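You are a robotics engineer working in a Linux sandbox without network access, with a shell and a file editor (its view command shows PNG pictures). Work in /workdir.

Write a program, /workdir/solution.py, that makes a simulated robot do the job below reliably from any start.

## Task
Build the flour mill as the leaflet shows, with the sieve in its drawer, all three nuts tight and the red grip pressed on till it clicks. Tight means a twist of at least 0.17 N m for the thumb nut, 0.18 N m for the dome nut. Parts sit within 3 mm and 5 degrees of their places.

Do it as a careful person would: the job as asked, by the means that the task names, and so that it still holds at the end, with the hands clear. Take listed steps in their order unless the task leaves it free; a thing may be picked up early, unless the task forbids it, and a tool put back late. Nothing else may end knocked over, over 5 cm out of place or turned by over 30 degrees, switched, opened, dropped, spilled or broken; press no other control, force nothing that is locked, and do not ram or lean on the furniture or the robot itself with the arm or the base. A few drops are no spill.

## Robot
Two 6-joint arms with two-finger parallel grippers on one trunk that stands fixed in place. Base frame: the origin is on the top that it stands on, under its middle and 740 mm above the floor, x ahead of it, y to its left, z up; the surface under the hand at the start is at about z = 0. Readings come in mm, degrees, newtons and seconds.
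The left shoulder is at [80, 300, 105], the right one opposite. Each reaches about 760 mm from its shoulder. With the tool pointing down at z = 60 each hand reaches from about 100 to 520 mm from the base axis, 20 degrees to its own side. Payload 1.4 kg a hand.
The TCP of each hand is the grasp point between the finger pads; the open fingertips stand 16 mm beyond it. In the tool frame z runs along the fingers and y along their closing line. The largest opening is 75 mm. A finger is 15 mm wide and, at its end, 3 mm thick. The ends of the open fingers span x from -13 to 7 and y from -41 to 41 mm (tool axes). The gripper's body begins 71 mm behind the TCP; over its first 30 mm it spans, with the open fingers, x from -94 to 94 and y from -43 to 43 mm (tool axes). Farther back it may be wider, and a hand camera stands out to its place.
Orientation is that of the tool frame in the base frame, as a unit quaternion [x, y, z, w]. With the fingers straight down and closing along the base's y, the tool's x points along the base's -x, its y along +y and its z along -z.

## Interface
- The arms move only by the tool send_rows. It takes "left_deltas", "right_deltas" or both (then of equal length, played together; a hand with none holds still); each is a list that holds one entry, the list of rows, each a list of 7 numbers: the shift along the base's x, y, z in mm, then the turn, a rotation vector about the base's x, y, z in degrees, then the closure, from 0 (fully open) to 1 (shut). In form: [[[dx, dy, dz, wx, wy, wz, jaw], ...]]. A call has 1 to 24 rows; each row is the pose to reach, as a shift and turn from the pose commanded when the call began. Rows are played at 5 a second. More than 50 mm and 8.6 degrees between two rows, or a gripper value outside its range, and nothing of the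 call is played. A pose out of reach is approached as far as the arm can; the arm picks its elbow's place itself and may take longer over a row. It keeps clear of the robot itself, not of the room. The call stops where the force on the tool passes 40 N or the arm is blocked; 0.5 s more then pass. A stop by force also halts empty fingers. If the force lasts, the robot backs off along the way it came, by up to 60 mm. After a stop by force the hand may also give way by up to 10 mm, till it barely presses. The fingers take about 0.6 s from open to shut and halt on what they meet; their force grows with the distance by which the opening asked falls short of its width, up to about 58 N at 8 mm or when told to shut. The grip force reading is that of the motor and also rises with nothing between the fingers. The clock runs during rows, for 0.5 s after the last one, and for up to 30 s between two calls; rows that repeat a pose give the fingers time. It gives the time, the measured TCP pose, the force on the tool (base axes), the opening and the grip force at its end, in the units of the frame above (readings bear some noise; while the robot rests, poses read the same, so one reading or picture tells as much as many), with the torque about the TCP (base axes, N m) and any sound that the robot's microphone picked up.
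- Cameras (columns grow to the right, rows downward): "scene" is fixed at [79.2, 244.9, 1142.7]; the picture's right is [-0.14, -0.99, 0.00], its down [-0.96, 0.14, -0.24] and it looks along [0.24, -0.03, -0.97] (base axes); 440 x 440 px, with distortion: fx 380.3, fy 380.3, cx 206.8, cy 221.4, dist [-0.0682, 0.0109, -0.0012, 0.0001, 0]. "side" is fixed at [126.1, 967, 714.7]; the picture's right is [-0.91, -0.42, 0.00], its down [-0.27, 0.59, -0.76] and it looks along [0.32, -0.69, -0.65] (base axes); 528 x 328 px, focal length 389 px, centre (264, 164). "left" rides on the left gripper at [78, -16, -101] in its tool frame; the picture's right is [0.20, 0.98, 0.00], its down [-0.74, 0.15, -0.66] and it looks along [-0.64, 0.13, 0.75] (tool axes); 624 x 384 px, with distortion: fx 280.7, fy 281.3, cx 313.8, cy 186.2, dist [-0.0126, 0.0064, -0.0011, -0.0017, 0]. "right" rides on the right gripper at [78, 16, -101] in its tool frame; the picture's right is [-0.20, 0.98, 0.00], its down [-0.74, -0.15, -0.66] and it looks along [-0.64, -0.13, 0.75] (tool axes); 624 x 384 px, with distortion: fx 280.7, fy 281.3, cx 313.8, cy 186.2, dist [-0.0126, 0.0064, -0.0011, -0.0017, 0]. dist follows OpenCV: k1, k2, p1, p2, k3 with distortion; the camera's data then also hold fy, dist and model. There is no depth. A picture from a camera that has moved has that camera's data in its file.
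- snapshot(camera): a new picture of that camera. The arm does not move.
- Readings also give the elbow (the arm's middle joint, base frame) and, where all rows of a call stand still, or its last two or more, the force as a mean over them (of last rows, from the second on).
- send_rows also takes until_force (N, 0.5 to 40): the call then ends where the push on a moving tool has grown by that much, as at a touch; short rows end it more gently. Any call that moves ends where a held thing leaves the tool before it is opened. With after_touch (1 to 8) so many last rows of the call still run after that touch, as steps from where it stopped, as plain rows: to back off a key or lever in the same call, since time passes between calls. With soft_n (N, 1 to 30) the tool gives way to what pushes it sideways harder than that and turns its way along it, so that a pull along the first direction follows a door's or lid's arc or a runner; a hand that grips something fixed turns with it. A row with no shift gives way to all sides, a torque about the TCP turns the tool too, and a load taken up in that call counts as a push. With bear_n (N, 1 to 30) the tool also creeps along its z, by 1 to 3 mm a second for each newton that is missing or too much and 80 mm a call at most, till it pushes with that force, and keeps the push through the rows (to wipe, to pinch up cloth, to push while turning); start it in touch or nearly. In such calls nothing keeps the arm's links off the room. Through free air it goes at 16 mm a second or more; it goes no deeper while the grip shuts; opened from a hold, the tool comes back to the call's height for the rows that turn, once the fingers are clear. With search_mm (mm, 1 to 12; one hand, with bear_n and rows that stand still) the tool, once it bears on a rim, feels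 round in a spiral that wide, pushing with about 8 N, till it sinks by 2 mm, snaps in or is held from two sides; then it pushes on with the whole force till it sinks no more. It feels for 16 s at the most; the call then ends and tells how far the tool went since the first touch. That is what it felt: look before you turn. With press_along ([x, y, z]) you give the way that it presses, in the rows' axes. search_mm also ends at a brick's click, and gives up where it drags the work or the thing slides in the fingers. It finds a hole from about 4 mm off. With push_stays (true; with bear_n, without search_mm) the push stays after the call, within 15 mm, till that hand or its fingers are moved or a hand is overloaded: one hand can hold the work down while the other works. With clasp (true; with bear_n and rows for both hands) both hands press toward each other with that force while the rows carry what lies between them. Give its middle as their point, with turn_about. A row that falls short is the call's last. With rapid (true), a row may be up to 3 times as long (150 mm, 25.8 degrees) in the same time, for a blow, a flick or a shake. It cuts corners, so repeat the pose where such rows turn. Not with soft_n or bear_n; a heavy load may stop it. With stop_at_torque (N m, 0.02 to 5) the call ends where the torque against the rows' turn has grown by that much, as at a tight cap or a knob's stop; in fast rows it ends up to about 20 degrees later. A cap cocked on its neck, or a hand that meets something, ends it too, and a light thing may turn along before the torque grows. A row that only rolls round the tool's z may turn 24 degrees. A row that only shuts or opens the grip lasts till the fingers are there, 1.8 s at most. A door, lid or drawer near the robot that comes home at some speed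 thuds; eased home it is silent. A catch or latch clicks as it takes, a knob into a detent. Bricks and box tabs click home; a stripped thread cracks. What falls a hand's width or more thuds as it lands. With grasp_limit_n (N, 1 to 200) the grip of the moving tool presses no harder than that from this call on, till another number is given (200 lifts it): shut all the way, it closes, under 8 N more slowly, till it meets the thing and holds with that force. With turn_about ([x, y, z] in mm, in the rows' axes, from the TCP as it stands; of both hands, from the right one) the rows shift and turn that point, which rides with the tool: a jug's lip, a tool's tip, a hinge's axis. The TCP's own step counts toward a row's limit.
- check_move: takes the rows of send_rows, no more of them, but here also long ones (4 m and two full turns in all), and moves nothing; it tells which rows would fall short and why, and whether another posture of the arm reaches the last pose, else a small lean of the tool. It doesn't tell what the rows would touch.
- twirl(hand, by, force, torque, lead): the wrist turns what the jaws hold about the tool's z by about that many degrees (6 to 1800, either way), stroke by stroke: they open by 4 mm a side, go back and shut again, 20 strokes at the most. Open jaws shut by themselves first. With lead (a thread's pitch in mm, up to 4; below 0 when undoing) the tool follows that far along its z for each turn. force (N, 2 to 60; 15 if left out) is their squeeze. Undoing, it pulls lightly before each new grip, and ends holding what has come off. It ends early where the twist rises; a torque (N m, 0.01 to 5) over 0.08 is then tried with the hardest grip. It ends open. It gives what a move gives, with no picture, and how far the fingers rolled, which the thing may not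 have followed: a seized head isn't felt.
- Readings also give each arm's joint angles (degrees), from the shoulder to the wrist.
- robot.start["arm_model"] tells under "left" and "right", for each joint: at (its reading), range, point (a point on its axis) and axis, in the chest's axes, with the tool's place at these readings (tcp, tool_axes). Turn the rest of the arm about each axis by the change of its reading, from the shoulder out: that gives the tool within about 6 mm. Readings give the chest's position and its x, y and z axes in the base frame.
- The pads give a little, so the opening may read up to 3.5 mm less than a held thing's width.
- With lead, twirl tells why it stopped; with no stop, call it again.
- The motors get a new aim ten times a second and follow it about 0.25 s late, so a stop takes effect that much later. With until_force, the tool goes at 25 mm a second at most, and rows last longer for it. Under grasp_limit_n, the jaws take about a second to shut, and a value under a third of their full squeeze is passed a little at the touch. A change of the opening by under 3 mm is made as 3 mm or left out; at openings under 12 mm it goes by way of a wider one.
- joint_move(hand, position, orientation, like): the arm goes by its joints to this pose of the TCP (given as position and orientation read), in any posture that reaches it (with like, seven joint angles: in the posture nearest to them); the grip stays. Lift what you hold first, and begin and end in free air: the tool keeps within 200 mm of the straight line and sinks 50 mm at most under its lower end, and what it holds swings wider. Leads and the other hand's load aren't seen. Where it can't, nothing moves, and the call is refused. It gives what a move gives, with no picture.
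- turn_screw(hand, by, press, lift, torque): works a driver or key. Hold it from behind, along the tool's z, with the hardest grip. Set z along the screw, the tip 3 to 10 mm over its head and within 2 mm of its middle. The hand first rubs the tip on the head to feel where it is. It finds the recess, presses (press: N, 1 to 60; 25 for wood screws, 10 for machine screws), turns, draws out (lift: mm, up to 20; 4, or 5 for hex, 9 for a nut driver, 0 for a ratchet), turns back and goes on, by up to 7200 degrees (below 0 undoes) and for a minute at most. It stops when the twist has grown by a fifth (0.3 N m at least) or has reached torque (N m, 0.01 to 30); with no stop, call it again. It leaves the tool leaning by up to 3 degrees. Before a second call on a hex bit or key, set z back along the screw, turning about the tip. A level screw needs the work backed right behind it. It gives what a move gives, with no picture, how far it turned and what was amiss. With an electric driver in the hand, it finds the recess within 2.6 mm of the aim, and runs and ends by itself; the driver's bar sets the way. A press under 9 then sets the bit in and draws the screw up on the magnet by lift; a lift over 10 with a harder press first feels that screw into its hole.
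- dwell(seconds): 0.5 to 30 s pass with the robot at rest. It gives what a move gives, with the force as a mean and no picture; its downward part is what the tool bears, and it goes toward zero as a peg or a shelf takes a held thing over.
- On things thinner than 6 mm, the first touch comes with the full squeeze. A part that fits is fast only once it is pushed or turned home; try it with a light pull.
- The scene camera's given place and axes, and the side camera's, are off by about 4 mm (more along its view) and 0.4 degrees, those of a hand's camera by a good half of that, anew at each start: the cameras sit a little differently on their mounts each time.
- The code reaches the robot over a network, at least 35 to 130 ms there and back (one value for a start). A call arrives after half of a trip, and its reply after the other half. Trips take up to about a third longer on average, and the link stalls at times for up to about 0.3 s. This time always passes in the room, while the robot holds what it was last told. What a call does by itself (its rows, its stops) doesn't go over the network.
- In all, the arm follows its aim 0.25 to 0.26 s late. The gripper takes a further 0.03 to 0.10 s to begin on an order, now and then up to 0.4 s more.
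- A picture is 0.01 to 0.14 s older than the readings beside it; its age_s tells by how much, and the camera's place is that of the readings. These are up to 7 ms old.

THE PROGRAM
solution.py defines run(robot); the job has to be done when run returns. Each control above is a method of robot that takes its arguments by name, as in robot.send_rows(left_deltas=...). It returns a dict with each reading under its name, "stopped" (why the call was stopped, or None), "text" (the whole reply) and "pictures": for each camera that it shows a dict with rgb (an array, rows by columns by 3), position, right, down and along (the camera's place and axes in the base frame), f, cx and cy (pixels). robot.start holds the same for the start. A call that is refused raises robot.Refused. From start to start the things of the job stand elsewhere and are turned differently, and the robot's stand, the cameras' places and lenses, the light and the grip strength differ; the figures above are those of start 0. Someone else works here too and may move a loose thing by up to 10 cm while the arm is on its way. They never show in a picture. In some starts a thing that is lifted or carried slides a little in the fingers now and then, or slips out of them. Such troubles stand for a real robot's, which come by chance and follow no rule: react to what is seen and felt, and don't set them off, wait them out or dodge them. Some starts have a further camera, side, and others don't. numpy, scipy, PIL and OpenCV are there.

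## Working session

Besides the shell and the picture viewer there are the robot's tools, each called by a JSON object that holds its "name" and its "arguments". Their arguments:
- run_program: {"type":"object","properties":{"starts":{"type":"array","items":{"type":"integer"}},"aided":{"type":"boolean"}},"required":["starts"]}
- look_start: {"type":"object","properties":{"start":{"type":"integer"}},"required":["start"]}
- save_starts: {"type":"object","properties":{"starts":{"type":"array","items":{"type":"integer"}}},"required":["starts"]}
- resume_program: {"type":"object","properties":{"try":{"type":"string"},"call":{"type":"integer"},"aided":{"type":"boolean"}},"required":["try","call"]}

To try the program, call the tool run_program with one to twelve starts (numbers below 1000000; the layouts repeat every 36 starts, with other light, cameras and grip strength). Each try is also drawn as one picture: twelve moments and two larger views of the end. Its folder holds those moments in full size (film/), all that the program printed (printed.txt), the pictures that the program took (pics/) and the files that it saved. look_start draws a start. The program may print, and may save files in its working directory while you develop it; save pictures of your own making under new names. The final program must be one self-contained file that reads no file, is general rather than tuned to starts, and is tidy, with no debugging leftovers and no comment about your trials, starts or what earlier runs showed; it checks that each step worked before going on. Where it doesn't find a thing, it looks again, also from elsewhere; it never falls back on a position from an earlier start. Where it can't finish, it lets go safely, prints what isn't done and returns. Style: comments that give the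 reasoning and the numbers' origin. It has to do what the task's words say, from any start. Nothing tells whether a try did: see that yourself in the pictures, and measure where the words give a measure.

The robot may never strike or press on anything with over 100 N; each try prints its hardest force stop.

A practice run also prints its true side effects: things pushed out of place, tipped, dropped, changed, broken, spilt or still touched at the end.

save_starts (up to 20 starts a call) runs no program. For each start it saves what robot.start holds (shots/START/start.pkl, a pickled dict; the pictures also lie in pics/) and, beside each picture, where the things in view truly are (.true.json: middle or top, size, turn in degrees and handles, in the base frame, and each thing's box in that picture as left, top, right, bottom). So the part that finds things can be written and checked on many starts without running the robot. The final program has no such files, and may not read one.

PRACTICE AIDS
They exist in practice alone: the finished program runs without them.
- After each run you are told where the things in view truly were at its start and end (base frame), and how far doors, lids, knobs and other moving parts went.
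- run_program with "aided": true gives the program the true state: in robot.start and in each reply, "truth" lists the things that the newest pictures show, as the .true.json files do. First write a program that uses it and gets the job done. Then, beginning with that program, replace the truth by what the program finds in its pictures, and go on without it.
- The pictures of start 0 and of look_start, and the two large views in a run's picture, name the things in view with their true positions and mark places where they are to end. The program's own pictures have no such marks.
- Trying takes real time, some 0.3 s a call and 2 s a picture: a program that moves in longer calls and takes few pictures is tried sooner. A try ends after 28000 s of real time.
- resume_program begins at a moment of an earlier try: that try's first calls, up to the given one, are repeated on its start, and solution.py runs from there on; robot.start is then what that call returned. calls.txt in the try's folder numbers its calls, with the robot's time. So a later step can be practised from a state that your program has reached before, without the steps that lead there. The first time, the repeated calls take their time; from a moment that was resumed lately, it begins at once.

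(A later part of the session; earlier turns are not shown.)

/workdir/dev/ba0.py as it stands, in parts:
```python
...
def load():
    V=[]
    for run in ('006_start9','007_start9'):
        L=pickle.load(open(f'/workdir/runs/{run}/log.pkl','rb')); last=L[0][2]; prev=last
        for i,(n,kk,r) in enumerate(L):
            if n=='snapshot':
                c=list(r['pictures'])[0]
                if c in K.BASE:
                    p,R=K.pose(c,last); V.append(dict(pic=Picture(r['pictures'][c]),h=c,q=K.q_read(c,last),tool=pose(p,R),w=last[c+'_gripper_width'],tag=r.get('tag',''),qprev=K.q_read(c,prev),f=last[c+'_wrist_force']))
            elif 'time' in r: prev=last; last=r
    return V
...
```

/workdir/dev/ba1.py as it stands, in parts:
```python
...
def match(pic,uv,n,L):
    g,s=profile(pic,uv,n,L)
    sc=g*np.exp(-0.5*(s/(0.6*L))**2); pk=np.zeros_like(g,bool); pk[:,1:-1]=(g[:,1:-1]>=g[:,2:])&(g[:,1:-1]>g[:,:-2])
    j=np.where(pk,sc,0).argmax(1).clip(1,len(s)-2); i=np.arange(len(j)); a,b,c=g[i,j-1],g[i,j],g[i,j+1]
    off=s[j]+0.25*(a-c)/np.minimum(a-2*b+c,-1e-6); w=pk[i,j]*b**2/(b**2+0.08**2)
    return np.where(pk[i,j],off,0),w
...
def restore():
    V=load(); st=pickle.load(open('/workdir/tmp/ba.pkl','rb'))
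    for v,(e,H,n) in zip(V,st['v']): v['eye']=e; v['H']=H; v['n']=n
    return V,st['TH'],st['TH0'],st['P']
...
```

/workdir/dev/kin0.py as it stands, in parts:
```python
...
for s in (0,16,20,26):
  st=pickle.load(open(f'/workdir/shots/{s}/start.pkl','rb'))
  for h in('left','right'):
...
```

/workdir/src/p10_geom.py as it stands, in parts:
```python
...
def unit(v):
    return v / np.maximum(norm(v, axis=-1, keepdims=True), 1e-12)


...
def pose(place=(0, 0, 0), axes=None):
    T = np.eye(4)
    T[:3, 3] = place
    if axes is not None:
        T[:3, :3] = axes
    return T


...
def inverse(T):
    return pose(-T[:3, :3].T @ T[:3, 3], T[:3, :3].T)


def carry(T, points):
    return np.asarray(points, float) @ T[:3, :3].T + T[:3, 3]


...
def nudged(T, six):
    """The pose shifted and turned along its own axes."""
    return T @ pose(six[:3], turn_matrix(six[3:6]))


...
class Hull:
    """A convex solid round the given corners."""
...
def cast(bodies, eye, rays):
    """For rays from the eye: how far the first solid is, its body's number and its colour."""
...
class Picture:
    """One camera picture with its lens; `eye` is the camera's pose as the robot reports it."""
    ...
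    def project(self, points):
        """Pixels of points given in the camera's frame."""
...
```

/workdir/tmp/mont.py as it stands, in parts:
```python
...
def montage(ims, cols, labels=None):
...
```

View /workdir/tmp/a.png

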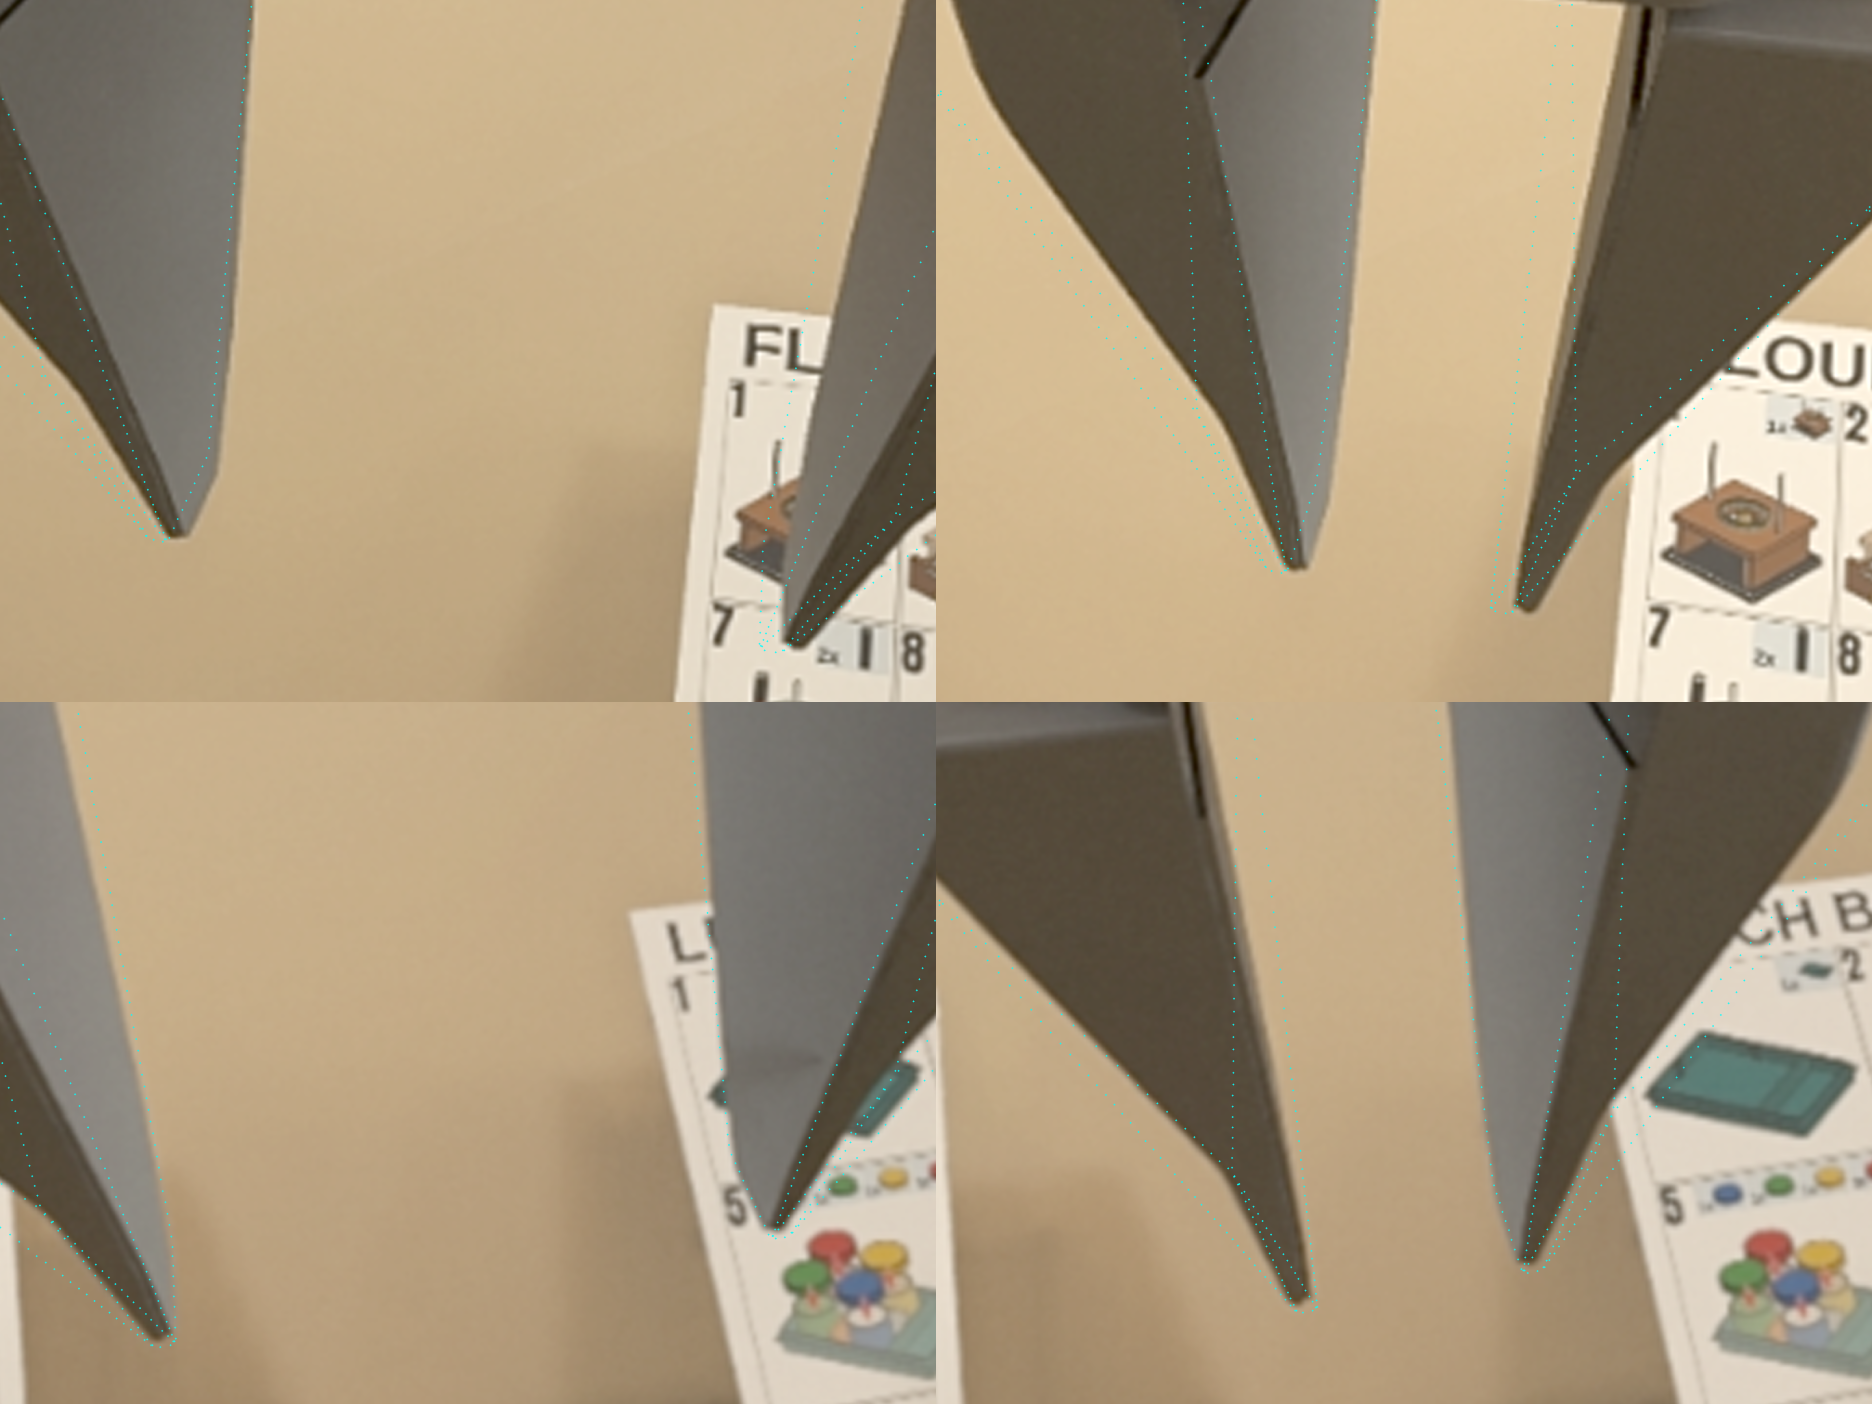

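```bash
cd /workdir; export PYTHONPATH=$PYTHONPATH:/workdir/tmp:/workdir/dev:/workdir/src OMP_NUM_THREADS=1; cat > dev/fing.py <<'E'
from ba1 import *
np.set_printoptions(precision=2,suppress=True,linewidth=160)
V0,TH,TH0,P=restore()
V=[]
for s in range(40):
    r=pickle.load(open(f'/workdir/shots/{s}/start.pkl','rb'))
    for h in K.BASE:
        pic=Picture(r['pictures'][h]); V.append(dict(pic=pic,M=inverse(pose(*K.pose(h,r)))@pic.eye,w=r[h+'_gripper_width'],d=np.zeros(6),key=(s,h)))
for i in range(60,68):
    v=V0[i]; V.append(dict(pic=v['pic'],M=inverse(v['tool'])@v['pic'].eye,w=v['w'],d=np.zeros(6),key=(9,v['h'])))
pts=np.array([(7,0,15.5),(8,0,-30),(-8,0,15.5),(-43,0,-30),(7,2.5,15.5),(8,7,-14),(8,21,-44.)])
segs=[(0,1),(2,3),(0,2),(0,4),(4,5),(5,6)]
def wire(p,w):
    X=[];D=[]
    for s in(1,-1):
        q=(p+[0,w/2,0])*[1,s,1]
        for i,j in segs:
            n=max(2,round(norm(pts0[j]-pts0[i])/1.5)); X.append(q[i]+np.outer((np.arange(n)+.5)/n,q[j]-q[i])); D.append(np.tile(unit(q[j]-q[i]),(n,1)))
    return np.vstack(X),np.vstack(D)
pts0=pts.copy(); keys=sorted({v['key'] for v in V}); dd={k:np.zeros(6) for k in keys}
free=[(0,0),(0,1),(0,2),(1,0),(1,1),(2,0),(2,1),(2,2),(3,0),(3,1),(4,1),(5,0),(5,1),(5,2),(6,0),(6,1)]
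sig=np.array([2.3]*3+[.25]*3)
for it,L in enumerate([10,10,8,8,6,6,4,4,3,3,2,2,2,2]):
    N=len(free)+6*len(keys); H=np.zeros((N,N)); b=np.zeros(N); tot=[]
    for v in V:
        pic=v['pic']; E=nudged(v['M'],dd[v['key']]); X,D=wire(pts,v['w'])
        uv=pic.project(carry(inverse(E),X)); n=unit(pic.project(carry(inverse(E),X+.1*D))-uv)@np.array([[0,1],[-1,0]])
        ray=X-E[:3,3]; d=norm(ray,axis=1)
        ok=cast([([Hull([(x,s*(y+v['w']/2),z) for x,y,z in [(6.5,.5,15),(-7,.5,15),(6.5,2,15),(-7,2,15),(6.5,12,-60),(-60,.5,-60),(6.5,.5,-60)]],'x') for s in (1,-1)],np.eye(4))],E[:3,3],ray/d[:,None])[0]>d-1
        off,w=match(pic,uv,n,L); w=w*ok/(1+(off/(.3*L))**2)
        f=lambda E,X:((pic.project(carry(inverse(E),X))-uv)*n).sum(1)
        J=[]
        for i,a in free:
            p=pts.copy(); p[i,a]+=.01
            if i==0 and a!=1: p[4,a]+=.01
            J.append(f(E,wire(p,v['w'])[0])/.01)
        for a in range(6): J.append(f(nudged(E,np.eye(6)[a]*.01),X)/.01)
        o=len(free)+6*keys.index(v['key']); cols=list(range(len(free)))+list(range(o,o+6)); J=np.array(J).T
        H[np.ix_(cols,cols)]+=J.T@(J*w[:,None]); b[cols]+=J.T@(w*off); tot.append(np.c_[off,w])
    for i,k in enumerate(keys):
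        o=len(free)+6*i; H[o:o+6,o:o+6]+=np.diag(1/sig**2); b[o:o+6]-=dd[k]/sig**2
    H[:len(free),:len(free)]+=np.eye(len(free))*(300 if it<4 else 3)
    d=np.linalg.solve(H,b)
    for (i,a),x in zip(free,d):
        pts[i,a]+=x
        if i==0 and a!=1: pts[4,a]+=x
    for i,k in enumerate(keys): dd[k]+=d[len(free)+6*i:][:6]
    tot=np.vstack(tot); print(L,np.sqrt((tot[:,0]**2*tot[:,1]).sum()/tot[:,1].sum()),tot[:,1].mean())
print(pts); A=np.array(list(dd.values())); print(A.mean(0),A.std(0),np.abs(A).max(0)); print(dd[9,'left'],dd[9,'right'])
print(np.std([v['M'][:3,3] for v in V[:80:2]],0),np.mean([v['M'][:3,3] for v in V[:80:2]],0),np.mean([v['M'][:3,3] for v in V[1:80:2]],0))
print([ (round(v['pic'].focal[0]),v['pic'].size.tolist()) for v in V[:80:4]])
E
python dev/fing.py
```

```text
10 2.7477458294282364 0.42599404121345597
10 1.8304960966590267 0.5813127828177387
8 1.219965605036129 0.6186940797125742
8 1.077269910535504 0.6453713115320651
6 0.799854026932635 0.6270674679845898
6 0.717824799867085 0.6467235089487272
4 0.49124447534423915 0.6232305174988311
4 0.42329773151968164 0.6440584078154038
3 0.35640464194042953 0.6209865322072986
3 0.35296262687332147 0.6177919407447147
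2 0.2911477169535095 0.5671348783546666
2 0.2834939940207089 0.5603551640509321
2 0.27791900898871197 0.5593273517412204
2 0.2755068462617416 0.5576914096505502
[[  6.22  -0.34  14.73]
 [  6.29   1.86 -30.  ]
 [ -6.81  -0.15  13.21]
 [-43.55   1.29 -30.  ]
 [  6.22   2.75  14.73]
 [  6.34   7.44 -11.85]
 [  6.36  20.85 -44.  ]]
[ 0.32 -0.03 -0.25 -0.    0.04  0.03] [1.25 1.26 3.15 0.11 0.08 0.13] [3.82 3.41 8.77 0.25 0.2  0.37]
[ 2.32  0.97 -0.31  0.01  0.01  0.21] [-0.57  0.08 -0.94  0.04  0.1  -0.06]
[0.24 0.26 0.18] [  78.16  -16.29 -100.75] [  78.03   16.18 -100.2 ]
[(281, [624, 384]), (281, [624, 384]), (281, [624, 384]), (281, [624, 384]), (281, [624, 384]), (281, [624, 384]), (281, [624, 384]), (281, [624, 384]), (281, [624, 384]), (281, [624, 384]), (281, [624, 384]), (281, [624, 384]), (281, [624, 384]), (281, [624, 384]), (281, [624, 384]), (281, [624, 384]), (281, [624, 384]), (281, [624, 384]), (281, [624, 384]), (281, [624, 384])]
```

```bash
cd /workdir; export PYTHONPATH=$PYTHONPATH:/workdir/tmp:/workdir/dev:/workdir/src OMP_NUM_THREADS=1; python - <<'E'
from ba1 import *
for t in json.load(open('shots/2/pics/000_scene.true.json'))['things']: print(t)
V,TH,TH0,P=restore()
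def crop(i,c,r,z):
    v=V[i]; u=v['pic'].project(carry(inverse(v['eye']),np.array([c],float)))[0].astype(int)
    im=cv2.copyMakeBorder(v['pic'].rgb[:,:,::-1],200,200,200,200,0)[u[1]+200-r:u[1]+200+r,u[0]+200-r:u[0]+200+r][::-1,::-1]
    return cv2.resize(im,(460,460),interpolation=cv2.INTER_CUBIC)
ims=[crop(72,(342,238,10),150,2),crop(73,(342,238,10),150,2),crop(74,(197,226,30),150,2),crop(76,(197,226,30),150,2),crop(68,(567,356,8),80,2),crop(69,(567,356,8),80,2),crop(98,(416,40,80),70,2),crop(104,(416,40,80),60,2),crop(94,(374,-305,18),45,2),crop(90,(207,-59,10),40,2),crop(92,(275,-75,10),45,2),crop(78,(207,77,12),50,2)]
cv2.imwrite('tmp/a.png',montage(ims,4))
E
```

```text
{'name': 'mill case', 'centre': [390.0, 35.0, 85.0], 'size': [150.0, 150.0, 170.0], 'yaw': -90.0, 'tilt': 0, 'foot_top_z': [0.0, 170.0], 'box': [115, 172, 195, 255]}
{'name': 'flour drawer', 'centre': [261.0, 215.0, 24.0], 'size': [120.0, 141.0, 48.0], 'yaw': -176.0, 'tilt': 0, 'foot_top_z': [0.0, 48.0], 'box': [202, 218, 261, 278]}
{'name': 'flour sieve', 'centre': [397.0, 230.0, 10.0], 'size': [87.0, 105.0, 19.0], 'yaw': -89.0, 'tilt': 0, 'foot_top_z': [0.0, 19.0], 'box': [161, 260, 212, 292]}
{'name': 'mill shaft', 'centre': [471.0, -128.0, 72.0], 'size': [18.0, 18.0, 135.0], 'yaw': -94.0, 'tilt': 0, 'foot_top_z': [5.0, 140.0], 'box': [87, 155, 101, 174]}
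{'name': 'grinding cone', 'centre': [176.0, 1.0, 13.0], 'size': [36.0, 36.0, 26.0], 'yaw': 177.0, 'tilt': 0, 'foot_top_z': [0.0, 26.0], 'box': [218, 159, 233, 173]}
{'name': 'grinding ring', 'centre': [251.0, -93.0, 14.0], 'size': [60.0, 60.0, 28.0], 'yaw': 39.0, 'tilt': 0, 'foot_top_z': [0.0, 28.0], 'box': [170, 132, 195, 158]}
{'name': 'mill hopper', 'centre': [438.0, -276.0, 23.0], 'size': [88.0, 88.0, 46.0], 'yaw': -78.0, 'tilt': 0, 'foot_top_z': [0.0, 46.0], 'box': [66, 95, 102, 131]}
{'name': 'pillar', 'centre': [359.0, -120.0, 41.0], 'size': [18.0, 17.0, 72.0], 'yaw': -94.0, 'tilt': 0, 'foot_top_z': [5.0, 77.0], 'box': [133, 144, 143, 158]}
{'name': 'pillar', 'centre': [415.0, -124.0, 41.0], 'size': [18.0, 17.0, 72.0], 'yaw': -94.0, 'tilt': 0, 'foot_top_z': [5.0, 77.0], 'box': [112, 153, 122, 166]}
{'name': 'bridge bar', 'centre': [331.0, 349.0, 5.0], 'size': [136.0, 30.0, 10.0], 'yaw': 162.0, 'tilt': 0, 'foot_top_z': [0.0, 10.0], 'box': [210, 306, 263, 327]}
{'name': 'bearing bush', 'centre': [109.0, -6.0, 9.0], 'size': [28.0, 28.0, 18.0], 'yaw': 165.0, 'tilt': 0, 'foot_top_z': [0.0, 18.0], 'box': [243, 145, 253, 157]}
{'name': 'copper spacer', 'centre': [332.0, -264.0, 5.0], 'size': [26.0, 26.0, 9.0], 'yaw': 1.0, 'tilt': 0, 'foot_top_z': [0.0, 9.0], 'box': [121, 99, 131, 109]}
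{'name': 'crank', 'centre': [535.0, 362.0, 12.0], 'size': [108.0, 24.0, 24.0], 'yaw': 1.0, 'tilt': 0, 'foot_top_z': [0.0, 24.0], 'box': [140, 351, 182, 373]}
{'name': 'thumb nut', 'centre': [244.0, -5.0, 6.0], 'size': [25.0, 24.0, 12.0], 'yaw': -169.0, 'tilt': 0, 'foot_top_z': [0.0, 12.0], 'box': [195, 170, 206, 180]}
{'name': 'thumb nut', 'centre': [247.0, -205.0, 6.0], 'size': [25.0, 24.0, 12.0], 'yaw': 102.0, 'tilt': 0, 'foot_top_z': [0.0, 12.0], 'box': [160, 103, 169, 113]}
{'name': 'dome nut', 'centre': [277.0, 72.0, 12.0], 'size': [26.0, 26.0, 23.0], 'yaw': -112.0, 'tilt': 0, 'foot_top_z': [0.0, 23.0], 'box': [197, 201, 208, 213]}
```

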